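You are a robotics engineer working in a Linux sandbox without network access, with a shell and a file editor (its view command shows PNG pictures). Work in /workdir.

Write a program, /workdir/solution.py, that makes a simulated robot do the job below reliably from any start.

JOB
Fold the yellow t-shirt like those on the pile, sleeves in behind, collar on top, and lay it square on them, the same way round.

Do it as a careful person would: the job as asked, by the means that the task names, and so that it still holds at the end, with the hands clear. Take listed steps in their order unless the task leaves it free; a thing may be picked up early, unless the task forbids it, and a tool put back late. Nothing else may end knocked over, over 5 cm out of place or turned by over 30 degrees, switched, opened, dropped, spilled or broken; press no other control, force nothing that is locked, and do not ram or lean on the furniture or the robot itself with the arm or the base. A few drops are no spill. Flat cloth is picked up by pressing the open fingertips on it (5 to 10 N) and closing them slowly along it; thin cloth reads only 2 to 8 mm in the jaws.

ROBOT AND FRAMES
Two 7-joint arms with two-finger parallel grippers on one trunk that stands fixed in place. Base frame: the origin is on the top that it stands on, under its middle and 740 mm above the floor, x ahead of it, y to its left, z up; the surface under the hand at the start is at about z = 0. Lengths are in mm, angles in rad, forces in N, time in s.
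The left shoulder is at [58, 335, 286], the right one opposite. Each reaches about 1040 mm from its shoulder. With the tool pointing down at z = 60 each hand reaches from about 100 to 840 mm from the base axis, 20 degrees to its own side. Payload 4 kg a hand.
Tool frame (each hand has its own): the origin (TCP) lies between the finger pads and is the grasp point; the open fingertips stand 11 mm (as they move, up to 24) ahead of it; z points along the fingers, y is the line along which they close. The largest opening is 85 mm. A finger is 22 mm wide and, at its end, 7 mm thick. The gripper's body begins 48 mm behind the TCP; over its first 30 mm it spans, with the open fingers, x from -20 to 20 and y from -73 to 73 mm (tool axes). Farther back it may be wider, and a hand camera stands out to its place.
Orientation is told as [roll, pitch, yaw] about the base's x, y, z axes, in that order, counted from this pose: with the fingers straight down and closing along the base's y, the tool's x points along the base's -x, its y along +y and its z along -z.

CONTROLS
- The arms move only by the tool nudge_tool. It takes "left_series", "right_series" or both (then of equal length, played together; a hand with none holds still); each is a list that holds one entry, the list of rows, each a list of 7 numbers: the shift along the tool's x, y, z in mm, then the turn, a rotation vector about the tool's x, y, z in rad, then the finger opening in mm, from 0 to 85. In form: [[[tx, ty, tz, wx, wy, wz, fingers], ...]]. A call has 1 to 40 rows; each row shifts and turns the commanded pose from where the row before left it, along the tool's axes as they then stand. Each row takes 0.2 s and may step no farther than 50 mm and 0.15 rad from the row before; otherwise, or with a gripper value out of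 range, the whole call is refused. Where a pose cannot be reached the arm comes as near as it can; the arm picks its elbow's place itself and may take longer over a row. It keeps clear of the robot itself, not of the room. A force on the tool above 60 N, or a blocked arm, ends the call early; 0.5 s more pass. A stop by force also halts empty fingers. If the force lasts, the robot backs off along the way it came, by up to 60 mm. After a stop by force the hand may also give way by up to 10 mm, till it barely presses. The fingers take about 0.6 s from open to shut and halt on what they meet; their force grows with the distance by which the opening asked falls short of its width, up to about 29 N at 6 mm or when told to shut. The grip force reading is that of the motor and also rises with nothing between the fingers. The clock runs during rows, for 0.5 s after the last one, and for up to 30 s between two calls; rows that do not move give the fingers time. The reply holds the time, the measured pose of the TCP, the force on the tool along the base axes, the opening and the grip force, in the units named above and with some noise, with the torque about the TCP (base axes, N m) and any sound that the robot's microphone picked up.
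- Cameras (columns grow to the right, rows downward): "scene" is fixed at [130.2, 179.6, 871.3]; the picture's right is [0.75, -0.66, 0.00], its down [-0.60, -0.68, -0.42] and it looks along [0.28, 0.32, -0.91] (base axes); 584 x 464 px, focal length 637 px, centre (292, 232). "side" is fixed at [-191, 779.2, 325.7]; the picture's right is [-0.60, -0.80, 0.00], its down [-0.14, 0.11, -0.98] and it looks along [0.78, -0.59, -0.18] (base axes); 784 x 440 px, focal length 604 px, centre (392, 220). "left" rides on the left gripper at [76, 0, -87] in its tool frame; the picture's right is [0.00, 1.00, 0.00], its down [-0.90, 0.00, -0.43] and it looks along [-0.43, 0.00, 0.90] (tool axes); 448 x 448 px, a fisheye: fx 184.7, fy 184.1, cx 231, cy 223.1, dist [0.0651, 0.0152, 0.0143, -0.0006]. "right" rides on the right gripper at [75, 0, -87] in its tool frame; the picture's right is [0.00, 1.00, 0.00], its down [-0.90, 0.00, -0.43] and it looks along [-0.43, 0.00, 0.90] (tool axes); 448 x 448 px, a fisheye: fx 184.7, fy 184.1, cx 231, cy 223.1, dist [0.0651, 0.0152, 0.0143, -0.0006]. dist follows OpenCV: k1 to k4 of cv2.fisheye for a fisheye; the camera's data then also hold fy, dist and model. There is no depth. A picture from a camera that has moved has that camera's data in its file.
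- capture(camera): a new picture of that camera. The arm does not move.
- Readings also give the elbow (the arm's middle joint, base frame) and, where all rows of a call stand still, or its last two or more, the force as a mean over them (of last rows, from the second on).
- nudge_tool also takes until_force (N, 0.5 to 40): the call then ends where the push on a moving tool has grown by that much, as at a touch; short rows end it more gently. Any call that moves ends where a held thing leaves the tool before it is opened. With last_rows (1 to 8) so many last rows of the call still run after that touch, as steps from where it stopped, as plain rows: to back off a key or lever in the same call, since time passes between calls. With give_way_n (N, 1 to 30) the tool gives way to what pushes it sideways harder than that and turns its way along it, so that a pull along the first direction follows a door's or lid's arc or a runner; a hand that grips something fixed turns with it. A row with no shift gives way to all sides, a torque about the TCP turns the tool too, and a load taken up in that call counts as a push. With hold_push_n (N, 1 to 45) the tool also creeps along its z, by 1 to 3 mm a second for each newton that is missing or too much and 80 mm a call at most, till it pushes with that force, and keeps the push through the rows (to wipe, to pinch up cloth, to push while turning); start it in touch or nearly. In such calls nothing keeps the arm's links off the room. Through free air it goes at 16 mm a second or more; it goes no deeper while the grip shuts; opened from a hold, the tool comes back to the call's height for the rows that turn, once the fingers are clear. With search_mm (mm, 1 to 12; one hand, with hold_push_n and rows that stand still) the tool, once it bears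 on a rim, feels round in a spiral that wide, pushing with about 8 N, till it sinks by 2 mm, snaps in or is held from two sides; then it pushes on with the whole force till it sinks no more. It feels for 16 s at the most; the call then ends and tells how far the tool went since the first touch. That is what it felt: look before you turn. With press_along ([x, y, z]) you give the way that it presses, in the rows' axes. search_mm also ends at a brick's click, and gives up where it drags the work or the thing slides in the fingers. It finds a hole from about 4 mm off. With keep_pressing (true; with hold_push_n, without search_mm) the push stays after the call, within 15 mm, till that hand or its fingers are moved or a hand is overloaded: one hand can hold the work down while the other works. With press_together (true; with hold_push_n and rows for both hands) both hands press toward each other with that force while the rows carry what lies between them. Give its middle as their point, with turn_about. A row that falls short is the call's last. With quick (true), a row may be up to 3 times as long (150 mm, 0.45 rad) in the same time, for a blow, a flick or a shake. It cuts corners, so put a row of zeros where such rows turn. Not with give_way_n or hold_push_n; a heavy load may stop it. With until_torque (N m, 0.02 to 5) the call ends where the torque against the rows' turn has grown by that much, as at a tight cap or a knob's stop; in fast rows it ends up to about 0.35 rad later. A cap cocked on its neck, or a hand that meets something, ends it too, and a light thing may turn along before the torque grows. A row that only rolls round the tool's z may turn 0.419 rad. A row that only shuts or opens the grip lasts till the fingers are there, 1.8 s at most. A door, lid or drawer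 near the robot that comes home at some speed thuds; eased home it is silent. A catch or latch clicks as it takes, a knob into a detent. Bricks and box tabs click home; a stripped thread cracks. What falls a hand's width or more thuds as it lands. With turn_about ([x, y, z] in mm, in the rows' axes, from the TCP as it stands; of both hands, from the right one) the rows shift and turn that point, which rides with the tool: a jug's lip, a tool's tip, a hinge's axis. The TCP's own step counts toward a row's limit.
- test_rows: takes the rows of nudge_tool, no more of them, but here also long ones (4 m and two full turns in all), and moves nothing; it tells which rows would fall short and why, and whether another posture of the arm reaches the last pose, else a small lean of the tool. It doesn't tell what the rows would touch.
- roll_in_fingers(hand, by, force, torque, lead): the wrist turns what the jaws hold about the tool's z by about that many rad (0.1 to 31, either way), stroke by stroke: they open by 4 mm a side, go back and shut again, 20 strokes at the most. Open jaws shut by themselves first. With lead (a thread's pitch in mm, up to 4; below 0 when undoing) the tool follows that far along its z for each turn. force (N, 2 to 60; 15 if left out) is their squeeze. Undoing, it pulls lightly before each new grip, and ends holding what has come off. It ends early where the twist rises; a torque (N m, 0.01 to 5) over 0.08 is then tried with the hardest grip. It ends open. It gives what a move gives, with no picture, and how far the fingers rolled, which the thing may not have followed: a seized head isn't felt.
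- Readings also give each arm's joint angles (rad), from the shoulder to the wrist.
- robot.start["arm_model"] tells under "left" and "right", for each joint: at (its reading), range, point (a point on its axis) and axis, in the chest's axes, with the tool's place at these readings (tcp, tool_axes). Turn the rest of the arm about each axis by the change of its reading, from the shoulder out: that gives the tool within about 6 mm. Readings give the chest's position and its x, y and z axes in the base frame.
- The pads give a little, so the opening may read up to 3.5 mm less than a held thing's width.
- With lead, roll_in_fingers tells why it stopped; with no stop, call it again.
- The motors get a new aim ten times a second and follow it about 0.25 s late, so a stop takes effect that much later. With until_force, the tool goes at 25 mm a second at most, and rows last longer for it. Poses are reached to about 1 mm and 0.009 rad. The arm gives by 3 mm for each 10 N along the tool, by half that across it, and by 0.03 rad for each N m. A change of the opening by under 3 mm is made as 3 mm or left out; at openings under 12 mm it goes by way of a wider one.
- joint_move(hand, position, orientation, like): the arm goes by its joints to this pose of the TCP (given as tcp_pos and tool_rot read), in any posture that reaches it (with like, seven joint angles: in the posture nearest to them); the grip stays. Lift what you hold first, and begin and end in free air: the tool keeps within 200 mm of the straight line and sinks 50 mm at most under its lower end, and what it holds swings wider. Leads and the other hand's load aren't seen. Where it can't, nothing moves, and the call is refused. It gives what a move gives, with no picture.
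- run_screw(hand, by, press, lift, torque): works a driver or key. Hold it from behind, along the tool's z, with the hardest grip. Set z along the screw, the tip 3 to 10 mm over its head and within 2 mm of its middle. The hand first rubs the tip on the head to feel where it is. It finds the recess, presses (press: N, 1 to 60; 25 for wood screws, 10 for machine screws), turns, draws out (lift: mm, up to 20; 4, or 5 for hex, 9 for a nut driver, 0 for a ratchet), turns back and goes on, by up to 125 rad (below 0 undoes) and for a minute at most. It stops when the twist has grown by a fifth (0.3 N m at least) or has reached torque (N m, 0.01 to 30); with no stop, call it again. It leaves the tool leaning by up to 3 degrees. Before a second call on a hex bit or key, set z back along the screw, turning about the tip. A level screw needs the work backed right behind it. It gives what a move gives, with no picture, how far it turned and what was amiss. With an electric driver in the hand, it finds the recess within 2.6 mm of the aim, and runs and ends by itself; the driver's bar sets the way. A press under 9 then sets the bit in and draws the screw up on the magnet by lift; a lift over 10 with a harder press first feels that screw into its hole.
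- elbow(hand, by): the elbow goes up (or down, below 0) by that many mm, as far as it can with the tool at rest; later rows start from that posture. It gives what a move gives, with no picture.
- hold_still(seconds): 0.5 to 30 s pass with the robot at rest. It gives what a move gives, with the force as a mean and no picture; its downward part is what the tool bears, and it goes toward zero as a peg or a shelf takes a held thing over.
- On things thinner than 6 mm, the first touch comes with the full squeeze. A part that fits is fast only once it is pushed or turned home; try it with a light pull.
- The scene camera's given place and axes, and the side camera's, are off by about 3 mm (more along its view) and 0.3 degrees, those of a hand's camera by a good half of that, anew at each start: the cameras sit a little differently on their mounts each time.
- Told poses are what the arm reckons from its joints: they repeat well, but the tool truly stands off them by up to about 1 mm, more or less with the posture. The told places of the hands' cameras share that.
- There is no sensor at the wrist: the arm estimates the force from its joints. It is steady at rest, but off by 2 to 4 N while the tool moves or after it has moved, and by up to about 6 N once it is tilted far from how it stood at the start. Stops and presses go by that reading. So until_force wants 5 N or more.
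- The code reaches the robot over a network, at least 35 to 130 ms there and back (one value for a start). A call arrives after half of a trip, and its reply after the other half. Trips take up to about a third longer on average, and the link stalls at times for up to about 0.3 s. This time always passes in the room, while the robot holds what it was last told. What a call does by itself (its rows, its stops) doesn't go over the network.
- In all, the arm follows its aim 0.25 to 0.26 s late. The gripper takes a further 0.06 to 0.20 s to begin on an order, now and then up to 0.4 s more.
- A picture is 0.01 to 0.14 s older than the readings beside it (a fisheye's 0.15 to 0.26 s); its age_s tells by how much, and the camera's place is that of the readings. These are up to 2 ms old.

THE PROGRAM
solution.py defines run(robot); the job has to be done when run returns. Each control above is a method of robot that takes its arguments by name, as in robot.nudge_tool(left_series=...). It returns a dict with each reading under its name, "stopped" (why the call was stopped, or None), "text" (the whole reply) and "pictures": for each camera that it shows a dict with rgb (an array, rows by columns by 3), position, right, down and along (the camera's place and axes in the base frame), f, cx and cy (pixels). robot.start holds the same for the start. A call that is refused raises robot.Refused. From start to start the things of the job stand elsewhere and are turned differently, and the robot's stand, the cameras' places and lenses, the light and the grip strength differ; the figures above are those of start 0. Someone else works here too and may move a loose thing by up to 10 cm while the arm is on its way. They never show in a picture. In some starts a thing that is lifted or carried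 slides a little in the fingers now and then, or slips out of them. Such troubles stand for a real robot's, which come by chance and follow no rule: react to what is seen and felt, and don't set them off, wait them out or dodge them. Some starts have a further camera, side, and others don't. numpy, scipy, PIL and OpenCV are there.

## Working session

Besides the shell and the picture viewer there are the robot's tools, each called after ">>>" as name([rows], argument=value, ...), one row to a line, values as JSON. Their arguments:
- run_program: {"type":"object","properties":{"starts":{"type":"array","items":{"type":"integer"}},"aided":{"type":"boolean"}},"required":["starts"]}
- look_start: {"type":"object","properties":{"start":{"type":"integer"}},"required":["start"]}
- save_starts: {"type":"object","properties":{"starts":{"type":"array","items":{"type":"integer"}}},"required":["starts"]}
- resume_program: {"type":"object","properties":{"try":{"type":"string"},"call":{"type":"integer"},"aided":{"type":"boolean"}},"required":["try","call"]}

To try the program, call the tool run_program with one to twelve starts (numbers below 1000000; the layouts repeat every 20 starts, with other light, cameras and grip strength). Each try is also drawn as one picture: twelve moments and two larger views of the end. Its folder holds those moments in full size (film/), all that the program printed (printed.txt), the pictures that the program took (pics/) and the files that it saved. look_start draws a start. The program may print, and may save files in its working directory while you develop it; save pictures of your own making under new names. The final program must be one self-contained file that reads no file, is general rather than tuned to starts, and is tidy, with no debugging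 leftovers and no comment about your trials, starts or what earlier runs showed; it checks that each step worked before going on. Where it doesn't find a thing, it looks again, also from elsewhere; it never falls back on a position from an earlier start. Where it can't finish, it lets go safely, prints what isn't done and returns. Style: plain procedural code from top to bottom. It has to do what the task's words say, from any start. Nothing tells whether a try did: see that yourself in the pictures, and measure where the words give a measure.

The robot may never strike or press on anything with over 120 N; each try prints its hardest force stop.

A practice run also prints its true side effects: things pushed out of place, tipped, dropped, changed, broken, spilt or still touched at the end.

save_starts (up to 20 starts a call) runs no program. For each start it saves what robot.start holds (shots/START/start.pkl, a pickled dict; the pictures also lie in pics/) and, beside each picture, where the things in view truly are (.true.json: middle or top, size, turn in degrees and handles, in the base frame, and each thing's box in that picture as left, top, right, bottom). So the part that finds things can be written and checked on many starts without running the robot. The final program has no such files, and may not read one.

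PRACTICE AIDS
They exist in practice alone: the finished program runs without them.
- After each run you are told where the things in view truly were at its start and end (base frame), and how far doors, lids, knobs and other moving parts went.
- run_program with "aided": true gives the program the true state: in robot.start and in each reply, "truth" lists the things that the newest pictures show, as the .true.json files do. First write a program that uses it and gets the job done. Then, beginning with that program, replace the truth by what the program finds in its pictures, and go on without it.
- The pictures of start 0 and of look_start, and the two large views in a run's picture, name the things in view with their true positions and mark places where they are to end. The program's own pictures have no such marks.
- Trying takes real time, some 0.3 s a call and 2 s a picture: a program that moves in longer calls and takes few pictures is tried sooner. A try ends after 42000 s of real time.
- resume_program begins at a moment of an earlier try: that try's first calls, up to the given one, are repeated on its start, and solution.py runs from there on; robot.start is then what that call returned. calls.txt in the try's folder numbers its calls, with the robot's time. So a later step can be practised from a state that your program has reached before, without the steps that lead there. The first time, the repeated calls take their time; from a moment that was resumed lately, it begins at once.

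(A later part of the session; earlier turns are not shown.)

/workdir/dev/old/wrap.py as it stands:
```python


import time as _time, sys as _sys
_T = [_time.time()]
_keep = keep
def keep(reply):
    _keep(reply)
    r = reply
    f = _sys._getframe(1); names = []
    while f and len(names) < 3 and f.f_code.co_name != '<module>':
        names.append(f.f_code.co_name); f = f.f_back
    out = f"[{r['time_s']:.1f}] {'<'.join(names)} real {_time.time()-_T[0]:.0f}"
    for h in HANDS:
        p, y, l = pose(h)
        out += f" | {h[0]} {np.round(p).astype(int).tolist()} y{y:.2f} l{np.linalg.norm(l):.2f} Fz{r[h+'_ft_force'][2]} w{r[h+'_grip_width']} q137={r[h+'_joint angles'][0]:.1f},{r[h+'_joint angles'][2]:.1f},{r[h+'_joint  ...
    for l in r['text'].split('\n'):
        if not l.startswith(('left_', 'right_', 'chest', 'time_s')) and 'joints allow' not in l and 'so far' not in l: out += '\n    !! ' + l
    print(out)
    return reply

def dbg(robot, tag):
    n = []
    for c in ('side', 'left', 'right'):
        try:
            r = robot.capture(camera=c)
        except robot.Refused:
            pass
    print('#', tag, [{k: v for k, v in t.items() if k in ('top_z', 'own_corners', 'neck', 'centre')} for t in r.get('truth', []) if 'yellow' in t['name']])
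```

View /workdir/pics/m.png

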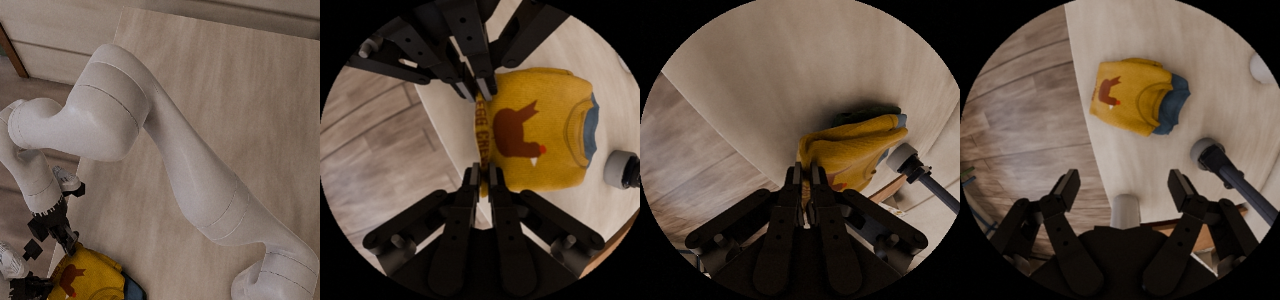

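```bash
cd /workdir; wc -l dev/main.py dev/wrap.py; sed -n 1,330p dev/main.py
```

```text
  785 dev/main.py
  123 dev/wrap.py
  908 total
"""Folds the spread yellow t-shirt with both hands and lays it on the pile.

Each side is pinched along its fold line, lifted and drawn outward, so that the sleeve goes under.
The strip is then pinched across its middle, hung from both hands and draped onto the pile.
A hand's pose is the place of its shut fingertips, the yaw of its camera and the lean of its wrist.
"""
import itertools

import cv2
import numpy as np
from scipy import ndimage
from scipy.optimize import least_squares
from scipy.spatial import ConvexHull, cKDTree
from scipy.spatial.transform import Rotation

HANDS = ("left", "right")
UP = np.array([0.0, 0.0, 1.0])
UPRIGHT = np.zeros(3)
TOOL_DOWN = np.diag([-1.0, 1.0, -1.0])
TIP = 24.0                               # the shut fingertips stand this far ahead of the TCP
CAMERA = np.array([76.0, 0.0, -111.0])   # the hand camera, from the fingertips in tool axes

# Balls (x, y, z, radius) that fill a hand, from its fingertips in tool axes, and the trunk's post.
HAND_BALLS = np.array([(0, 0, -20, 14), (0, 35, -70, 24), (0, -35, -70, 24), (0, 0, -115, 38), (0, 0, -170, 40),
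                       (0, 0, -230, 40), (0, 0, -285, 42), (0, 0, -333, 48), (82, 0, -122, 18),
                       (55, 25, -172, 20), (55, -25, -172, 20), (-42, 0, -127, 17)], float)
POST_BALLS = np.array([(0, 0, 15, 55), (0, 0, 75, 42), *((-50, 0, z, 30) for z in range(90, 700, 30))], float)
LINK_RADIUS = 47.0

CLOTH_TOP = 6.0     # height of the cloth on the table
FLARE = 20.0        # the strip widens by this much while it hangs
UNROLL = 9.0        # a side fold rolls outward by this much while the other side is laid down
INSET = 32.0        # the strip is pinched this far from its edges, over the middles of the tucked sides
HELD = 1.2          # the jaws read more than this with cloth between them

state = {}          # the newest reading, the arms' measures and the lie of the work


class Unfinished(Exception):
    """The job cannot be carried on."""


# ---------------------------------------------------------------- geometry

def wrap(angle):
    return (angle + np.pi) % (2 * np.pi) - np.pi


def unit(v):
    return np.asarray(v, float) / np.linalg.norm(v)


def flat(v):
    return np.array([v[0], v[1], 0.0])


def heading(v):
    return np.arctan2(v[1], v[0])


def toward(angle):
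    return np.array([np.cos(angle), np.sin(angle), 0.0])


def turned(v, angle):
    return Rotation.from_rotvec(np.multiply.outer(angle, UP)).apply(v)


def tool_axes(yaw, lean=UPRIGHT):
    """Tool pointing down, its camera toward yaw, its wrist leant over by the level vector lean (rad)."""
    turn = Rotation.from_rotvec(np.multiply.outer(yaw + np.pi, UP))
    return (Rotation.from_rotvec(np.cross(UP, lean)) * turn).as_matrix() @ TOOL_DOWN


def yaw_and_lean(axes):
    back = -axes[:, 2]
    side = np.hypot(back[0], back[1])
    lean = flat(back) / max(side, 1e-9) * np.arctan2(side, back[2])
    upright = tool_axes(0.0, lean).T @ axes
    return -np.arctan2(upright[1, 0], upright[0, 0]), lean


# ---------------------------------------------------------------- the arms

def read_arms(start):
    for hand in HANDS:
        model = start["arm_model"][hand]
        points = np.array(model["point"]) + start["chest position"]
        tcp = np.array(model["tcp"]) + start["chest position"]
        upper = np.linalg.norm(points[3] - points[1])
        fore = np.linalg.norm(points[5] - points[3])
        bend = model["range"][3][1]
        state[hand] = dict(shoulder=np.array([*points[0][:2], points[1][2]]), upper=upper, fore=fore,
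                           wrist=np.linalg.norm(tcp - points[5]) + TIP, bow=model["range"][5][1],
                           shortest=np.sqrt(upper ** 2 + fore ** 2 + 2 * upper * fore * np.cos(bend)),
                           sense=model["axis"][6][2] / -model["tool_axes"][2][2])


def wrist_and_elbow(hand, tip, lean):
    """Where these joints stand with the elbow up; takes arrays of poses too."""
    arm = state[hand]
    angle = np.linalg.norm(lean, axis=-1, keepdims=True)
    wrist = tip + arm["wrist"] * (lean * np.sinc(angle / np.pi) + UP * np.cos(angle))
    length = np.linalg.norm(wrist - arm["shoulder"], axis=-1, keepdims=True)
    along = (wrist - arm["shoulder"]) / length
    rise = UP - along * along[..., 2:]
    rise = rise / np.linalg.norm(rise, axis=-1, keepdims=True)
    cos = np.clip((arm["upper"] ** 2 + length ** 2 - arm["fore"] ** 2) / (2 * arm["upper"] * length), -1, 1)
    return wrist, arm["shoulder"] + arm["upper"] * (cos * along + np.sqrt(1 - cos ** 2) * rise)


def reach_margin(hand, tip, lean=UPRIGHT):
    """By how many mm the arm is inside its reach there."""
    arm = state[hand]
    wrist, elbow = wrist_and_elbow(hand, tip, lean)
    length = np.linalg.norm(wrist - arm["shoulder"], axis=-1)
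    bow = np.arccos(np.clip(np.sum((wrist - elbow) * (tip - wrist), -1) / arm["fore"] / arm["wrist"], -1, 1))
    return np.minimum.reduce([length - arm["shortest"], arm["upper"] + arm["fore"] - length,
                              200 * (arm["bow"] - bow)])


def twist_of(hand, tip, yaw, lean):
    """The last joint's turn from the middle of its range, where the camera points away from the arm's foot."""
    return wrap(yaw - heading((wrist_and_elbow(hand, tip, lean)[0] - state[hand]["shoulder"]).T))


def arm_balls(hand, tips, yaws, leans):
    """For a row of poses, the balls that fill the hand, the arm's links and its column."""
    shoulder = state[hand]["shoulder"]
    wrists, elbows = wrist_and_elbow(hand, tips, leans)
    shares = np.linspace(0, 1, 8)[:, None, None]
    parts = [(tips + np.einsum("kij,bj->bki", tool_axes(yaws, leans), HAND_BALLS[:, :3]), HAND_BALLS[:, 3]),
             (np.vstack([shoulder + shares * (elbows - shoulder), elbows + shares * (wrists - elbows)]), LINK_RADIUS),
             (flat(shoulder) + shares * shoulder[2] * UP + 0 * tips, LINK_RADIUS)]
    return [np.dstack([places, np.ones(places.shape[:2]) * np.reshape(radii, (-1, 1))]) for places, radii in parts]


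def crowding(balls, others, gap):
    """For each pose, by how much the two sets of balls come nearer than that gap."""
    apart = np.linalg.norm(balls[:, None, :, :3] - others[None, :, :, :3], axis=-1)
    lack = np.maximum(gap + balls[:, None, :, 3] + others[None, :, :, 3] - apart, 0)
    return np.sqrt(np.sum(lack ** 2, axis=(0, 1)))


# ---------------------------------------------------------------- moving

def keep(reply):
    state["reading"] = reply
    return reply


def pose(hand):
    reading = state["reading"]
    axes = Rotation.from_euler("xyz", reading[hand + "_tool_rot"]).as_matrix() @ TOOL_DOWN
    return (np.array(reading[hand + "_tcp_pos"]) + TIP * axes[:, 2], *yaw_and_lean(axes))


def raised(goal, height):
    return (goal[0] + height * UP, *goal[1:])


def rows_for(hand, steps):
    tip, yaw, lean = pose(hand)
    axes = tool_axes(yaw, lean)
    tcp = tip - TIP * axes[:, 2]
    rows = []
    for tip, yaw, lean, opening in steps:
        next_axes = tool_axes(yaw, lean)
        next_tcp = tip - TIP * next_axes[:, 2]
        turn = Rotation.from_matrix(axes.T @ next_axes).as_rotvec()
        rows.append([float(n) for n in (*axes.T @ (next_tcp - tcp), *turn, opening)])
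        tcp, axes = next_tcp, next_axes
    return rows


def move(robot, paths, opening, step=40.0):
    """Takes the hands together through their lists of poses and tells whether they arrived."""
    steps = {hand: [] for hand in paths}
    last = {hand: pose(hand) for hand in paths}
    twist = {hand: state["reading"][hand + "_joint angles"][6] * state[hand]["sense"] for hand in paths}
    for goals in zip(*paths.values()):
        legs, count = {}, 1
        for hand, (tip, yaw, lean) in zip(paths, goals):
            tip0, yaw0, lean0 = last[hand]
            turn = wrap(yaw - yaw0)
            swing = wrap(twist_of(hand, tip, yaw, lean) - twist_of(hand, *last[hand]) - turn)
            if opening > 0 and abs(twist[hand] + turn + swing) > np.pi:
                turn -= 2 * np.pi * np.sign(twist[hand] + turn + swing)
            twist[hand] += turn + swing
            legs[hand] = (tip - tip0, turn, lean - lean0)
            count = max(count, int(np.ceil(max(np.linalg.norm(tip - tip0) / step,
                                               (abs(turn) + np.linalg.norm(lean - lean0)) / 0.135))))
        for hand, (shift, turn, tilt) in legs.items():
            tip0, yaw0, lean0 = last[hand]
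            steps[hand] += [(tip0 + shift * f, yaw0 + turn * f, lean0 + tilt * f, opening)
                            for f in np.arange(1, count + 1) / count]
            last[hand] = steps[hand][-1][:3]
    for first in range(0, len(steps[hand]), 36):
        batch = {hand: steps[hand][first:first + 36] for hand in paths}
        reply = keep(robot.nudge_tool(**{hand + "_series": [rows_for(hand, batch[hand])] for hand in paths}))
        if reply["stopped"] or any(np.linalg.norm(pose(hand)[0] - batch[hand][-1][0]) > 7 for hand in paths):
            return False
    return True


def settle(robot, hand):
    """Brings a strayed elbow back over the line from the shoulder to the wrist."""
    reading = state["reading"]
    joints = reading[hand + "_joint angles"]
    if abs(joints[2]) < 0.6:
        return
    tip, yaw, lean = pose(hand)
    sense = state[hand]["sense"]
    bearing = heading(wrist_and_elbow(hand, tip, lean)[0] - state[hand]["shoulder"])
    like = [sense * bearing, 0.3, 0.0, joints[3], 0.0, joints[5], sense * twist_of(hand, tip, yaw, lean)]
    try:
        keep(robot.joint_move(hand=hand, position=list(reading[hand + "_tcp_pos"]),
                              orientation=list(reading[hand + "_tool_rot"]), like=[float(q) for q in like]))
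    except robot.Refused:
        pass


def park(robot, hand):
    """Takes the hand up and out of the other hand's way."""
    place = flat(state[hand]["shoulder"]) + 400 * state["along"] + 200 * UP
    if np.linalg.norm(pose(hand)[0] - place) > 10:
        move(robot, {hand: [(place, heading(state["along"]), UPRIGHT)]}, 85)
        settle(robot, hand)


# ---------------------------------------------------------------- seeing

def picture_from(robot, camera):
    return robot.capture(camera=camera)["pictures"][camera]


def pixel_of(picture, points):
    offset = points - np.asarray(picture["position"])
    x, y, z = (offset @ np.asarray(picture[axis]) for axis in ("right", "down", "along"))
    if picture.get("model") == "fisheye":
        radius = np.maximum(np.hypot(x, y), 1e-6)
        angle = np.arctan2(radius, z)
        scale = angle * (1 + sum(k * angle ** (2 * i + 2) for i, k in enumerate(picture["dist"]))) / radius
        seen = angle < 1.1
    else:
        scale, seen = 1 / np.maximum(z, 1), z > 1
    column = picture["cx"] + picture["f"] * x * scale
    row = picture["cy"] + picture.get("fy", picture["f"]) * y * scale
    return np.where(seen, column, -9).astype(np.float32), np.where(seen, row, -9).astype(np.float32)


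def top_view(picture, centre, height, half, mm):
    """The picture laid onto a level square at that height: its colours and the place under each cell."""
    ticks = np.arange(-half, half + mm / 2, mm)
    xs, ys = np.meshgrid(centre[0] + ticks, centre[1] + ticks)
    places = np.dstack([xs, ys, np.full_like(xs, height)])
    rgb = cv2.remap(np.ascontiguousarray(picture["rgb"]), *pixel_of(picture, places), cv2.INTER_LINEAR)
    return cv2.GaussianBlur(rgb.astype(np.float32), (0, 0), 0.8), places * (1, 1, 0)


def warmth(rgb):
    return (rgb[..., 0] - rgb[..., 2]) / (np.maximum(rgb[..., 0], rgb[..., 2]) + 5)


def yellow_cells(rgb):
    tint = warmth(rgb)
    lit = (rgb[..., 0] > 30) & (rgb[..., 1] > 0.5 * rgb[..., 0])
    cloth, table = tint[lit & (tint > 0.55)], tint[lit & (tint > 0.05) & (tint < 0.48)]
    if cloth.size < 50 or table.size < 50:
        return lit & (tint > 0.55)
    return lit & (tint > max(0.5, (np.median(cloth) + np.median(table)) / 2))


def blue_cells(rgb):
    tint = warmth(rgb)
    bare = (rgb[..., 0] > 70) & (tint > 0.05) & (tint < 0.48)
    table = np.median(rgb[bare], axis=0) if bare.any() else np.array([160.0, 140.0, 120.0])
    return (rgb[..., 2] > 28) & (tint < warmth(table) - 0.24) & (rgb[..., 1] / table[1] > 1.16 * rgb[..., 0] / table[0])


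def largest_patch(cells):
    labels, count = ndimage.label(ndimage.binary_opening(cells, iterations=2))
    if count == 0:
        return np.zeros_like(cells)
    return ndimage.binary_fill_holes(labels == 1 + np.argmax(np.bincount(labels.ravel())[1:]))


def patch_in(picture, colour, centre, height, half, mm):
    """The places covered by the biggest patch of that colour round this centre, or None."""
    rgb, places = top_view(picture, centre, height, half, mm)
    patch = largest_patch(colour(rgb))
    return places[patch] if patch.sum() * mm ** 2 > 4000 else None


def locate(pictures, colour, height):
    """Rough place of the biggest patch of that colour ahead of the robot, or None."""
    cells = False
    for picture in pictures:
        rgb, places = top_view(picture, (400, 0), height, 900, 5.0)
        cells = cells | colour(rgb) & (np.abs(places[..., 0] - 400) < 450)
    patch = largest_patch(cells)
    return places[patch].mean(0) if patch.sum() * 25 > 4000 else None


def table_direction(pictures, place):
    """Of the directions square to the table's grain and edges, the one that leads toward this place."""
    total = 0
    for picture in pictures:
        rgb, _ = top_view(picture, place, 0.0, 450, 2.0)
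        bare = ndimage.binary_erosion((rgb[..., 0] > 50) & (warmth(rgb) > 0.05) & ~yellow_cells(rgb), iterations=6)
        grey = np.log(rgb.sum(-1) + 10)
        slope = ndimage.gaussian_filter(grey, 1.5, order=(0, 1)) + 1j * ndimage.gaussian_filter(grey, 1.5, order=(1, 0))
        grain = ndimage.gaussian_filter(np.minimum(np.abs(slope), 0.01) * np.exp(2j * np.angle(slope)), 5)
        total += np.sum((np.abs(grain) * np.exp(2j * np.angle(grain)))[bare])
    return toward(heading(place) + wrap(np.angle(total) - 4 * heading(place)) / 4)


def mirror_axis(points, angles):
    """Of these directions through the points' middle, the one that mirrors them best."""
    offsets = points - points.mean(0)
    cells = np.round(offsets[:, :2] / 2).astype(int)
    size = np.abs(cells).max() * 2
    grid = np.zeros((2 * size + 1, 2 * size + 1), np.float32)
    grid[cells[:, 0] + size, cells[:, 1] + size] = 1
    scores = []
    for axis in map(toward, angles):
        image = (2 * np.outer(offsets[::7] @ axis, axis) - offsets[::7])[:, :2] / 2 + size
        scores.append(ndimage.map_coordinates(grid, image.T, order=1).mean())
    return angles[int(np.argmax(scores))]
```

```bash
cd /workdir; sed -n 330,720p dev/main.py
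```

```text
def rim(along, out, marks):
    """How far a patch reaches outward at each of these marks along it."""
    return np.array([out[np.abs(along - mark) < 3].max(initial=out.min()) for mark in marks])


def collar_direction(points):
    """Of the spread shirt: along its axis, toward the end with the sleeves."""
    up = toward(mirror_axis(points, np.radians(np.arange(0, 180, 2.0))))
    offsets = points - points.mean(0)
    x, y = np.abs(offsets @ np.cross(up, UP)), offsets @ up
    return up * np.sign(y[x > 0.85 * x.max()].mean())


def measure_shirt(points, up):
    """Axes and outline of the shirt, sides folded or not; its origin is on the hem, below the collar's middle."""
    for _ in range(2):
        x, y = points @ np.cross(up, UP), points @ up
        marks = np.linspace(y.min() + 25, y.min() + 0.48 * np.ptp(y), 24)
        middles = (rim(y, x, marks) - rim(y, -x, marks)) / 2
        up = turned(up, -np.median((middles[12:] - middles[:12]) / (marks[12] - marks[0])))
    right = np.cross(up, UP)
    x, y = points @ right, points @ up
    marks = np.arange(-120, 121, 2.0) + (x[y > y.max() - 10].min() + x[y > y.max() - 10].max()) / 2
    tops = np.maximum(rim(x, y, marks), y.max() - 40)
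    windows = np.lib.stride_tricks.sliding_window_view(tops, 57)
    notch = np.minimum(windows[:, 5], windows[:, -6]) - windows[:, 28]
    centre = marks[28 + np.argmax(notch - 2 * np.abs(windows - windows[:, ::-1]).mean(1))]
    hem = np.percentile(y[np.abs(x - centre) < 40], 0.2)
    return dict(points=points, origin=centre * right + hem * up, up=up, right=right, x=x - centre, y=y - hem,
                length=y.max() - hem, colour=yellow_cells, height=CLOTH_TOP)


def measure_pile(points, height):
    """Middle, collar direction and size of the folded shirt that covers these places; None if it is none."""
    angle = np.radians(cv2.minAreaRect(points[:, :2].astype(np.float32))[2])
    offsets = points - points.mean(0)
    dents = []
    for up in map(toward, angle + np.arange(4) * np.pi / 2):
        dents.append(rim(offsets @ np.cross(up, UP), offsets @ up, (-42, 0, 42)) @ (0.5, -1, 0.5))
    up = toward(mirror_axis(points, angle + np.argmax(dents) * np.pi / 2 + np.radians(np.arange(-10, 10.1, 0.5))))
    right = np.cross(up, UP)
    (x0, x1), (y0, y1) = (np.percentile(points @ axis, (0.1, 99.9)) for axis in (right, up))
    if np.diff(np.sort(dents))[-1] < 2.5 or len(points) < 0.8 * (x1 - x0) * (y1 - y0):
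        return None
    return dict(points=points, middle=right * (x0 + x1) / 2 + up * (y0 + y1) / 2, up=up, right=right,
                width=x1 - x0 + 12, length=y1 - y0 + 12, colour=blue_cells, height=height, top=height + 8)


# ---------------------------------------------------------------- looking

def look_over(robot, hand, place, height):
    """A picture from the hand's camera, held that high over this place."""
    out = unit(flat(place - state[hand]["shoulder"]))
    choices = []
    for swing, back in itertools.product((0.0, 0.8, -0.8, 1.6, -1.6), (0.0, 0.15, 0.3, -0.15)):
        yaw, lean = heading(out) + swing, -back * out
        tip = flat(place) + height * UP - 0.5 * height * back * out - tool_axes(yaw, lean) @ CAMERA
        choices.append((min(reach_margin(hand, tip, lean), 25) - 10 * abs(back) - 2 * abs(swing), (tip, yaw, lean)))
    move(robot, {hand: [max(choices, key=lambda choice: choice[0])[1]]}, 85)
    keep(robot.hold_still(seconds=0.5))
    return picture_from(robot, hand)


def search(robot, colour, height, name):
    """Rough place of a thing; the hands turn their cameras round till it shows."""
    for _ in range(4):
        place = locate([picture_from(robot, camera) for camera in ("scene", *HANDS)], colour, height)
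        if place is not None:
            return place
        for hand in HANDS:
            tip, yaw, _ = pose(hand)
            move(robot, {hand: [(flat(tip) + max(tip[2], 260) * UP, yaw + np.pi / 2, UPRIGHT)]}, 85)
    raise Unfinished(name + " is not to be seen")


def look_at_shirt(robot, place, up=None):
    park(robot, state["far"])
    for _ in range(4):
        points = patch_in(look_over(robot, state["near"], place, 400), yellow_cells, place, CLOTH_TOP, 360, 1.5)
        if points is None:
            place = search(robot, yellow_cells, CLOTH_TOP, "the yellow t-shirt")
        elif np.linalg.norm(points.mean(0) - place) > 50:
            place = points.mean(0)
        else:
            return measure_shirt(points, collar_direction(points) if up is None else up)
    raise Unfinished("the yellow t-shirt cannot be made out")


def pile_height(robot, place):
    """Height of the pile's outline, where the sight lines from two views of it cross."""
    cameras, slopes = [], []
    for offset in (150 * state["along"], UPRIGHT):
        picture = look_over(robot, state["far"], place + offset, 330)
        points = patch_in(picture, blue_cells, place, 0.0, 260, 1.5)
        if points is None:
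            return None
        cameras.append(points.mean(0))
        slopes.append((flat(picture["position"]) - points.mean(0)) / picture["position"][2])
    spread = slopes[1] - slopes[0]
    return (cameras[0] - cameras[1]) @ spread / (spread @ spread)


def look_at_pile(robot, place, height=None):
    for attempt in range(4):
        height = height or pile_height(robot, place)
        if height:
            picture = look_over(robot, state["far"], place + 25 * attempt * state["along"], height + 300)
            points = patch_in(picture, blue_cells, place, height, 220, 1.0)
            if points is not None:
                pile = measure_pile(points, height)
                if pile and np.linalg.norm(pile["middle"] - place) < 40:
                    return pile
                place = points.mean(0)
                continue
        place = search(robot, blue_cells, height or 30.0, "the pile")
    raise Unfinished("the pile cannot be made out")


def has_moved(robot, thing):
    """Whether the thing now shows outside the outline that it had when it was measured."""
    outline = cKDTree(thing["points"][::3])
    for camera in ("scene", *HANDS):
        picture = picture_from(robot, camera)
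        points = patch_in(picture, thing["colour"], thing["points"].mean(0), thing["height"], 300, 3.0)
        if points is not None:
            slant = np.linalg.norm(points - flat(picture["position"]), axis=1) / picture["position"][2]
            if np.sum(outline.query(points)[0] > 12 + 14 * slant) > 50:
                return True
    return False


# ---------------------------------------------------------------- planning

def room_margin(places, pile):
    """How far cloth at these places stays from the pile, the robot's feet and the table's known limits."""
    offset = places - pile["middle"]
    gap = np.hypot(np.maximum(np.abs(offset @ pile["right"]) - pile["width"] / 2, 0),
                   np.maximum(np.abs(offset @ pile["up"]) - pile["length"] / 2, 0)) - 20
    feet = [np.linalg.norm(places - foot, axis=-1) - 60 for foot in state["feet"]]
    across = places @ np.cross(UP, state["along"])
    return np.minimum.reduce([gap, *feet, across - state["table"][0], state["table"][1] - across])


def by_hand(places):
    """The two places, the left hand's first."""
    return np.array(sorted(places, key=lambda place: -place[1]))


def crease_ends(shirt, x):
    """The pinch points, at shoulder and hem, of the fold line that runs up the shirt at x."""
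    return by_hand([shirt["origin"] + x * shirt["right"] + y * shirt["up"]
                    for y in (rim(shirt["x"], shirt["y"], [x])[0] - 18, 13)])


def shifts_around():
    ticks = np.arange(-320, 321, 8.0)
    return np.array([(x, y, 0) for x in ticks for y in ticks])


def choose_spot(ends, out, width, body, pile):
    """Where the first fold is to lie and which way it is to face, so that both hands also reach the second one."""
    shifts = shifts_around()
    spots, choices = ends.mean(0) + shifts, []
    for turn in np.radians(np.arange(-25, 26, 5.0)):
        way, bar = turned(out, turn), turned(ends[0] - ends[1], turn) / 2
        margins = [room_margin(spots + share * bar + depth * way, pile)
                   for share in np.linspace(-1, 1, 7) for depth in (12, 12 - body)]
        for hand, places in zip(HANDS, (spots + bar, spots - bar)):
            margins += [reach_margin(hand, places + 10 * UP) + 30, reach_margin(hand, places - width * way + 20 * UP)]
        merit = np.minimum(np.minimum.reduce(margins), 25) - 25 * abs(turn) - 0.01 * np.linalg.norm(shifts, axis=1)
        choices.append((merit.max(), spots[np.argmax(merit)], heading(way)))
    return max(choices, key=lambda choice: choice[0])[1:]


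def choose_shift(shirt, ends, out, spot, turn, pile):
    """The slide after which both hands reach the first fold line and can draw it to its spot; None if none is needed."""
    shifts = shifts_around()
    way, rest = turned(out, turn / 2), spot - ends.mean(0) - shifts
    corners = shirt["points"][ConvexHull(shirt["points"][:, :2]).vertices]
    fit = np.minimum.reduce([*(reach_margin(hand, end + shifts + 20 * UP) for hand, end in zip(HANDS, ends)),
                             *(room_margin(corner + shifts, pile) + 25 for corner in corners),
                             rest @ way - abs(turn) * np.linalg.norm(ends[0] - ends[1]) / 2 + 20,
                             55 - np.abs(rest @ np.cross(way, UP))])
    shift = shifts[np.argmax(np.minimum(fit, 18) - 0.02 * np.linalg.norm(shifts, axis=1))]
    return shift if fit[len(shifts) // 2] < 5 and np.linalg.norm(shift) > 15 else None


def plan_stroke(ends, yaws, way, keys):
    """Both hands' poses as they carry the line between ends through keys of (middle, turn, wished lean).

    The first key hovers and the second one pinches. The wrists lean as wished along way, as far as
    reach and room allow, and keep their lean along the line so as not to twist the cloth.
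    """
    middles, turns, wishes = (np.array(column) for column in zip(*keys))
    tips = [middles + turned(end - ends.mean(0), turns) for end in ends]
    ways, bars = turned(way, turns), turned(unit(ends[0] - ends[1]), turns)
    firmness = np.where(np.arange(len(keys)) == 1, 200, 12)

    def leans_of(x):
        return [forward[:, None] * ways + side[:, None] * bars for forward, side in x.reshape(2, 2, -1)]

    def faults(x):
        leans = leans_of(x)
        balls = [arm_balls(hand, tips[i], yaws[i] + turns, leans[i]) for i, hand in enumerate(HANDS)]
        found = [2 * crowding(balls[0][0], balls[1][0], 8), crowding(balls[0][1], balls[1][1], 15)]
        for i, (forward, side) in enumerate(x.reshape(2, 2, -1)):
            found += [np.maximum(15 - reach_margin(HANDS[i], tips[i], leans[i]), 0),
                      crowding(balls[i][0], np.vstack([*balls[1 - i][1:], balls[i][2]]), 20),
                      crowding(np.vstack(balls[i][:2]), POST_BALLS[:, None], 20),
                      60 * np.maximum(np.abs(twist_of(HANDS[i], tips[i], yaws[i] + turns, leans[i])) - 2.4, 0),
                      firmness * (forward - wishes), 10 * np.diff(forward),
                      8 * side, 20 * (side - side[1]), 15 * np.diff(side)]
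        return np.concatenate(found)

    guesses = [np.array([[sense * wishes, 0 * wishes + side] for side in (0.2, -0.2)]).ravel() for sense in (1, -1)]
    fits = [least_squares(faults, guess, bounds=(-0.9, 0.9), max_nfev=30, ftol=1e-3) for guess in guesses]
    leans = leans_of(min(fits, key=lambda fit: fit.cost).x)
    return {hand: list(zip(tips[i], yaws[i] + turns, leans[i])) for i, hand in enumerate(HANDS)}


def plan_tuck(ends, out, flap, spot, turn):
    """Lifts the fold line inward till the flap hangs free, then lays it outward at its spot."""
    line = np.cross(out, UP)
    yaws = [min((heading(line), heading(-line)), key=lambda yaw: abs(twist_of(hand, end, yaw, UPRIGHT)))
            for hand, end in zip(HANDS, ends)]
    middle = ends.mean(0)
    back = max(50, flap - 10 - (spot - middle) @ out + 200 * abs(turn))
    top = middle - back * out
    keys = [(middle + 100 * UP, 0, 0), (middle, 0, 0), (middle - 0.12 * back * out + 45 * UP, 0, 0),
            (middle - 0.5 * back * out + 0.8 * flap * UP, 0, 0), *[(top + (flap - 5) * UP, 0, 0)] * 2]
    run = np.linalg.norm(spot - top)
    for way, height in ((10, flap - 22), (40, flap - 34), (run / 2, flap / 2 + 10), (run - 35, 42), (run - 10, 20), (run, 10)):
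        keys.append((top + (spot - top) * way / run + height * UP, turn * way / run, 0.35 * (way / run) ** 2))
    keys.append((spot + 15 * turned(out, turn) + 95 * UP, turn, 0.2))
    return plan_stroke(ends, yaws, out, keys)


def plan_drape(strip, pile):
    """Hangs the strip by its middle, brushes its ends over the pile's collar edge and lays it down."""
    shoulders = rim(strip["x"], strip["y"], 0.85 * np.percentile(strip["x"], (1, 99))).mean()
    cross = shoulders / 2 - 5
    xs = [side * (rim(strip["y"], side * strip["x"], [cross])[0] - INSET) for side in (-1, 1)]
    ends = by_hand([strip["origin"] + cross * strip["up"] + x * strip["right"] for x in xs])
    yaw = heading((ends[0] - ends[1]) * (1 if state["near"] == "left" else -1))
    middle, turn = ends.mean(0), wrap(heading(pile["up"]) - heading(strip["up"]))
    hang, top, edge = strip["length"] - cross - 15, pile["top"], pile["length"] / 2

    def over_pile(way, height, lean=0.0):
        return pile["middle"] - way * pile["up"] + height * UP, turn, lean

    high = hang + top + 15
    above = over_pile(40 - edge, high)[0]
    keys = [(middle + height * UP, 0, 0) for height in (100, 0, 40, 110, high)]
    keys += [((middle + high * UP) * (1 - f) + above * f, turn * f, 0) for f in np.linspace(0.2, 1, 5)]
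    keys += [over_pile(-edge - 32, high), over_pile(-edge - 32, hang + top - 37),
             over_pile(20 - edge, hang + top - 37), over_pile(70 - edge, hang + top - 50),
             over_pile(edge - 68, top + 85, 0.1), over_pile(edge - 43, top + 48, 0.2),
             over_pile(edge - 27, top + 27, 0.3), over_pile(edge - 21, top + 17, 0.35), over_pile(edge - 10, top + 100, 0.2)]
    return plan_stroke(ends, (yaw, yaw), -strip["up"], keys)


# ---------------------------------------------------------------- handling cloth

def holding(hands=all):
    return hands(HELD < state["reading"][hand + "_grip_width"] < 15 for hand in HANDS)


def nearest_key(stroke, keys):
    return min(keys, key=lambda key: sum(np.linalg.norm(stroke[hand][key][0] - pose(hand)[0]) for hand in HANDS))


def follow(robot, stroke, keys, step=22.0, hands=all):
    """Carries the cloth through these keys of the stroke, and tells whether all (or any) hands still have it."""
    if not move(robot, {hand: [stroke[hand][key] for key in keys] for hand in HANDS}, 0, step):
        for key in keys[keys.index(nearest_key(stroke, keys)) + 1:] or keys[-1:]:
            if holding(hands):
                move(robot, {hand: [stroke[hand][key]] for hand in HANDS}, 0, step)
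    return holding(hands)


def let_go(robot, goals):
    """Opens the fingers, draws them off the cloth along themselves and goes on to these poses."""
    paths = {}
    for hand in HANDS:
        tip, yaw, lean = pose(hand)
        back = -tool_axes(yaw, lean)[:, 2]
        shift = flat(goals[hand][0] - tip)
        paths[hand] = [(tip + way * back + share * shift, yaw, lean)
                       for way, share in ((0.7, 0), (1.4, 0), (2.1, 0), (12, 0.3), (25, 0.7))] + [goals[hand]]
    if not move(robot, paths, 28, 30):
        move(robot, {hand: [goals[hand]] for hand in HANDS}, 28, 30)


def take_hold(robot, stroke, shirt, opening, watch):
    """Pinches the cloth with both hands and tells whether they have it; with watch, not if the shirt has moved."""
    above = {hand: stroke[hand][0] for hand in HANDS}
    park(robot, state["far"])
    move(robot, {state["near"]: [above[state["near"]]]}, opening)
    settle(robot, state["near"])
    move(robot, {state["far"]: [above[state["far"]]]}, opening)
    arrived = True
    for height in (50, 8):
        arrived = move(robot, {hand: [raised(stroke[hand][1], height)] for hand in HANDS}, opening)
        if height == 50 and watch and has_moved(robot, shirt):
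            arrived = False
            break
    if arrived:
        rows = [[0, 0, 0, 0, 0, 0, opening]] * 4
        rows += [[0.7 * (-1) ** k, 0, 0, 0, 0, 0, opening * (1 - k / 8)] for k in range(1, 9)] + [[0] * 7] * 2
        keep(robot.nudge_tool(left_series=[rows], right_series=[rows], hold_push_n=7.5))
        if holding():
            return True
    let_go(robot, above)
    return False


def put_back(robot, stroke):
    """Retraces the rise of the stroke to where the cloth was taken, and lets go."""
    key = nearest_key(stroke, range(1, 5))
    move(robot, {hand: [*stroke[hand][key:1:-1], raised(stroke[hand][1], 12)] for hand in HANDS}, 0, 22)
    let_go(robot, {hand: stroke[hand][0] for hand in HANDS})


def slide(robot, shirt, shift):
    """Draws the spread shirt over the table under the open fingertips."""
    hand, way = state["near"], unit(shift)
    place = shirt["points"].mean(0) + 85 * way
    yaw = min((heading(way), heading(-way)), key=lambda yaw: abs(twist_of(hand, place + shift / 2, yaw, UPRIGHT)))
    if move(robot, {hand: [(place + 80 * UP, yaw, UPRIGHT), (place - 6 * UP, yaw, UPRIGHT)]}, 85):
        count = int(np.ceil(np.linalg.norm(shift) / 12))
        rows = [[0, 0, 0, 0, 0, 0, 85]] * 5 + [[*map(float, tool_axes(yaw).T @ shift / count), 0, 0, 0, 85]] * count
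        keep(robot.nudge_tool(**{hand + "_series": [rows]}, hold_push_n=8))
    move(robot, {hand: [raised(pose(hand), 80)]}, 85)


# ---------------------------------------------------------------- the job

def lies_as_before(shirt, before):
    return before is not None and np.linalg.norm(shirt["origin"] - before["origin"]) < 6


def fold_sides(robot, shirt, pile):
    """Tucks the sides under till the shirt is a strip that fits the pile, and returns that strip."""
    half, span, length = (pile["width"] - FLARE) / 2, np.ptp(shirt["x"]) / 2, shirt["length"]
    before = goal = None
    for _ in range(10):
        if abs(shirt["length"] - length) > 40:
            raise Unfinished("the t-shirt lies crumpled")
        sides = [side for side in (-1, 1) if np.percentile(side * shirt["x"], 99.9) > half + 20]
        if not sides:
            return shirt
        side = min(sides, key=lambda side: side * shirt["right"] @ state["along"])
        out, up = side * shirt["right"], shirt["up"]
        crease = half - UNROLL if len(sides) == 2 else half
        ends = crease_ends(shirt, side * crease)
        spot, turn, shift = ends.mean(0) + 8 * out, 0.0, None
        if len(sides) == 2:
            body = crease + rim(shirt["y"], -side * shirt["x"], [length / 4])[0]
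            goal = goal or choose_spot(ends, out, 2 * half - UNROLL, body, pile)
            spot, turn = goal[0], wrap(goal[1] - heading(out))
            shift = choose_shift(shirt, ends, out, spot, turn, pile)
        place = shirt["points"].mean(0)
        if shift is not None:
            slide(robot, shirt, shift)
            place = place + shift
        else:
            stroke = plan_tuck(ends, out, span - crease, spot, turn)
            if take_hold(robot, stroke, shirt, 36, not lies_as_before(shirt, before)):
                if not follow(robot, stroke, range(2, 6), 25):
                    put_back(robot, stroke)
                else:
                    follow(robot, stroke, range(6, 12), hands=any)
                    let_go(robot, {hand: stroke[hand][-1] for hand in HANDS})
                    place, up = spot - (35 * len(sides) + 45) * turned(out, turn), turned(up, turn)
        before, shirt = shirt, look_at_shirt(robot, place, up)
    raise Unfinished("the sides are not folded in")


def glimpse_pile(robot, pile):
    """The pile as it lies now, seen from where the hands are."""
    for camera in (*HANDS, "scene"):
        points = patch_in(picture_from(robot, camera), blue_cells, pile["middle"], pile["height"], 260, 1.0)
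        seen = None if points is None else measure_pile(points, pile["height"])
        if seen and abs(seen["width"] - pile["width"]) + abs(seen["length"] - pile["length"]) < 25:
            return seen
    return pile


def lay_on_pile(robot, strip, pile):
```

```bash
cd /workdir; sed -n 720,1200p dev/main.py
```

```text
def lay_on_pile(robot, strip, pile):
    """Folds the strip in half onto the pile and returns the pile as last seen."""
    before = None
    for _ in range(4):
        stroke = plan_drape(strip, pile)
        if take_hold(robot, stroke, strip, 44, not lies_as_before(strip, before)):
            if follow(robot, stroke, range(2, 3)):
                break
            put_back(robot, stroke)
        before, strip = strip, look_at_shirt(robot, strip["points"].mean(0), strip["up"])
    else:
        raise Unfinished("the strip cannot be taken up; the t-shirt is not on the pile")
    for tries_left in (2, 1, 0):
        if not (follow(robot, stroke, range(3, 11), 28, any) and follow(robot, stroke, range(11, 18), 20, any)):
            raise Unfinished("the t-shirt slipped from both hands")
        if not (tries_left and holding() and has_moved(robot, pile)):
            break
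        follow(robot, stroke, [*range(16, 12, -1), *range(9, 3, -1)], 28)
        pile = glimpse_pile(robot, pile)
        stroke = plan_drape(strip, pile)
    let_go(robot, {hand: stroke[hand][-1] for hand in HANDS})
    return pile


def misfit(robot, pile):
    """By how many mm each edge of the laid shirt stands out over the pile's."""
    near = state["near"]
    tip, yaw, lean = pose(near)
    move(robot, {near: [(tip + 100 * state["along"] + 60 * UP, yaw, lean)]}, 28)
    for hand in (near, state["far"], near):
        park(robot, hand)
    picture = look_over(robot, state["far"], pile["middle"], pile["top"] + 300)
    points = patch_in(picture, yellow_cells, pile["middle"], pile["top"] + 10, 260, 1.5)
    if points is None:
        raise Unfinished("the t-shirt is not on the pile")
    return np.array([np.percentile((points - pile["middle"]) @ (side * pile[axis]), 99.9) - pile[size] / 2
                     for axis, size in (("right", "width"), ("up", "length")) for side in (-1, 1)])


def do_job(robot):
    place = search(robot, yellow_cells, CLOTH_TOP, "the yellow t-shirt")
    state["near"], state["far"] = HANDS if place[1] > 0 else HANDS[::-1]
    state["along"] = table_direction([robot.start["pictures"][camera] for camera in ("scene", *HANDS)], place)
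    pile = look_at_pile(robot, search(robot, blue_cells, 30.0, "the pile"))
    shirt = look_at_shirt(robot, place)
    state["feet"] = [np.zeros(3), *(flat(state[hand]["shoulder"]) for hand in HANDS)]
    across = np.vstack([*state["feet"], shirt["points"], pile["points"]]) @ np.cross(UP, state["along"])
    state["table"] = (min(across.min(), across[:3].min() - LINK_RADIUS), max(across.max(), across[:3].max() + LINK_RADIUS))
    strip = fold_sides(robot, shirt, pile)
    park(robot, state["near"])
    pile = lay_on_pile(robot, strip, look_at_pile(robot, pile["middle"], pile["height"]))
    edges = misfit(robot, pile)
    if np.abs([*edges, edges[:2].sum(), edges[2:].sum()]).max() > 25:
        raise Unfinished("the t-shirt lies on the pile, but its edges are off by %s mm" % np.round(edges))
    print("The t-shirt lies folded on the pile; its edges are within %.0f mm of the pile's." % np.abs(edges).max())


def run(robot):
    keep(robot.start)
    read_arms(robot.start)
    try:
        do_job(robot)
    except (Unfinished, robot.Refused) as reason:
        print("Not done:", reason)
        if any(state["reading"][hand + "_grip_width"] < 15 for hand in HANDS):
            let_go(robot, {hand: raised(pose(hand), 80) for hand in HANDS})
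```

```bash
cd /workdir; cat dev/wrap.py; ls dev runs | head -150
```

```text
import time as _time, sys as _sys, os as _os, json as _json
_T = [_time.time()]
def _out(*a):
    with open('log.txt', 'a') as f:
        print(*a, file=f)
_keep = keep
def _names(n=3, d=2):
    f = _sys._getframe(d); names = []
    while f and len(names) < n and f.f_code.co_name != '<module>':
        if not f.f_code.co_name.startswith('_'): names.append(f.f_code.co_name)
        f = f.f_back
    return '<'.join(names)
def keep(reply):
    _keep(reply)
    r = reply
    out = f"[{r['time_s']:.1f}] {_names()} real {_time.time()-_T[0]:.0f}"
    for h in HANDS:
        p, y, l = pose(h)
        out += f" | {h[0]} {np.round(p).astype(int).tolist()} y{y:.2f} l{np.linalg.norm(l):.2f} Fz{r[h+'_ft_force'][2]} w{r[h+'_grip_width']} q137={r[h+'_joint angles'][0]:.1f},{r[h+'_joint angles'][2]:.1f},{r[h+'_joint angles'][6]:.1f}"
    for l in r['text'].split('\n'):
        if l.strip() and not l.startswith(('left_', 'right_', 'chest', 'time_s')) and 'joints allow' not in l and 'so far' not in l: out += f"\n    !! [{r['time_s']:.0f}] " + l
    _out(out)
    return reply

def _side(robot):
    for cam in ('side', 'scene'):
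        try:
            r = robot.capture(camera=cam)
            if 'truth' in r: _out('T', _json.dumps(r['truth'], default=str))
            return
        except robot.Refused:
            pass

def _log(name, show, after=None):
    inner = globals()[name]
    def _w(*a, **k):
        r = inner(*a, **k)
        _out('#', name, show(r, *a))
        if after: after(a[0])
        return r
    globals()[name] = _w

def _shirt(s, *a):
    L = s['length']; m = [20, L / 2 - 10, L - 50]
    return 'origin %s up %.1f len %.0f L %s R %s' % (s['origin'][:2].round(), np.degrees(heading(s['up'])), L, rim(s['y'], -s['x'], m).round(), rim(s['y'], s['x'], m).round()) + ' max %.0f %.0f' % (-s['x'].min(), s['x'].max())
def _pile(p, *a):
    if p: state['_pile'] = p
    return p and 'middle %s dir %.1f size %.0f %.0f top %.0f' % (p['middle'][:2].round(), np.degrees(heading(p['up'])) - 90, p['width'], p['length'], p['top'])
def _corners(robot):
    _side(robot)
    p = state['_pile']
    for sx, sy in ((-1, 1), (1, -1), (1, 1)):
        look_over(robot, state['far'], p['middle'] + 82 * sx * p['right'] + 88 * sy * p['up'], 330)
    r = robot.capture(camera='scene')
    if 'truth' in r: _out('T', _json.dumps(r['truth'], default=str))
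_log('look_at_shirt', _shirt)
_log('look_at_pile', _pile)
_log('glimpse_pile', _pile)
_log('has_moved', lambda r, *a: r)
_log('choose_shift', lambda r, *a: r)
_log('take_hold', lambda r, *a: (r, [state['reading'][h + '_grip_width'] for h in HANDS]))
_log('follow', lambda r, *a: (r, list(a[2])[-1], [state['reading'][h + '_grip_width'] for h in HANDS]), _side)
_log('misfit', lambda r, *a: r.round(), _corners)
_run = run
def run(robot):
    _out('# cwd', _os.getcwd(), list(robot.start['pictures']))
    _pick(robot)
    _run(robot)

def _shifted(t, d):
    t = dict(t)
    for k in ('points', 'origin', 'middle'):
        if k in t: t[k] = t[k] + d
    return t

def _patch(name, make):
    globals()[name] = make(globals()[name])

def _pick(robot):
    global INSET
    n = int(_os.getcwd().split('start')[-1])
    test = _TESTS.get(n, '')
    _out('# PAR', test)
    count = {}
    def nth(k):
        count[k] = count.get(k, 0) + 1
        return count[k]
    if test.startswith('inset'):
        INSET = float(test[5:])
    if test == 'shirt':
        def make(f):
            def _w(robot, stroke, shirt, opening, watch):
                k = nth('h')
                return f(robot, stroke, _shifted(shirt, np.array([25., 20, 0]) * (-1) ** (k // 2)) if k in (1, 3, 5) else shirt, opening, watch)
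            return _w
        _patch('take_hold', make)
    if test.startswith('pile'):
        def make(f):
            def _w(*a):
                p = f(*a)
                return _shifted(p, 60 * (state['along'] if test == 'pile1' else -p['up'])) if nth('p') == 2 else p
            return _w
        _patch('look_at_pile', make)
    if test.startswith('slip'):
        stage, hand = test[4], state
        def make(f):
            def _w(robot, stroke, keys, *a, **k):
                keys = list(keys); tuck = len(stroke['left']) == 13
                hit = {'1': tuck and keys[0] == 2 and nth('a') == 1, '2': tuck and keys[0] == 2 and nth('b') == 2,
                       '3': not tuck and keys[0] == 3, '4': not tuck and keys[0] == 2 and nth('d') == 1}[stage]
                if not hit: return f(robot, stroke, keys, *a, **k)
                cut = 1 if stage == '4' else 3 if stage == '3' else 2
                f(robot, stroke, keys[:cut], *a, **k)
                keep(robot.nudge_tool(**{state['near' if n % 2 else 'far'] + '_series': [[[0] * 6 + [25]] * 4 + [[0] * 7] * 4]}))
                _out('# slip made')
                return f(robot, stroke, keys[cut:], *a, **k) if stage == '3' else holding()
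            return _w
        _patch('follow', make)

_TESTS = {123: 'shirt', 127: 'shirt', 125: 'pile1', 126: 'pile2', 124: 'slip4', 132: 'slip1', 139: 'slip2', 136: 'slip3',
          120: 'inset38', 130: 'inset38', 134: 'inset38', 129: 'inset38'}
dev:
base.py
col.py
e1.py
e2.py
e3.py
ends.py
final.py
flaps.py
k1.py
lib0.py
lib1.py
looks.py
main.py
maps.py
maps2.py
mont.py
old
resume.py
sides.py
slides.py
steps.py
steps_flip.py
t_blue.py
t_dir.py
t_gaps.py
t_perc.py
t_pile.py
t_plan.py
t_plan2.py
t_plan3.py
t_plan4.py
t_replay.py
t_sph.py
true_outline.py
vis.py
wrap.py
x1.py

runs:
002_start11
003_start11
004_start12
004_start13
004_start6
005_start0
005_start1
005_start3
005_start6
006_start1
007_start3
008_start1
008_start10
008_start15
008_start17
008_start3
008_start6
009_start14
011_start20
011_start22
011_start23
011_start24
011_start25
011_start27
011_start28
011_start29
011_start31
011_start34
011_start36
011_start37
012_start40
012_start41
012_start42
012_start45
012_start46
012_start49
012_start50
012_start52
012_start53
012_start55
012_start58
012_start59
013_start100
013_start113
013_start115
013_start119
013_start60
013_start73
013_start75
013_start79
013_start80
013_start93
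013_start95
013_start99
014_start120
014_start123
014_start124
014_start125
014_start126
014_start127
014_start129
014_start130
014_start132
014_start134
014_start136
014_start139
```

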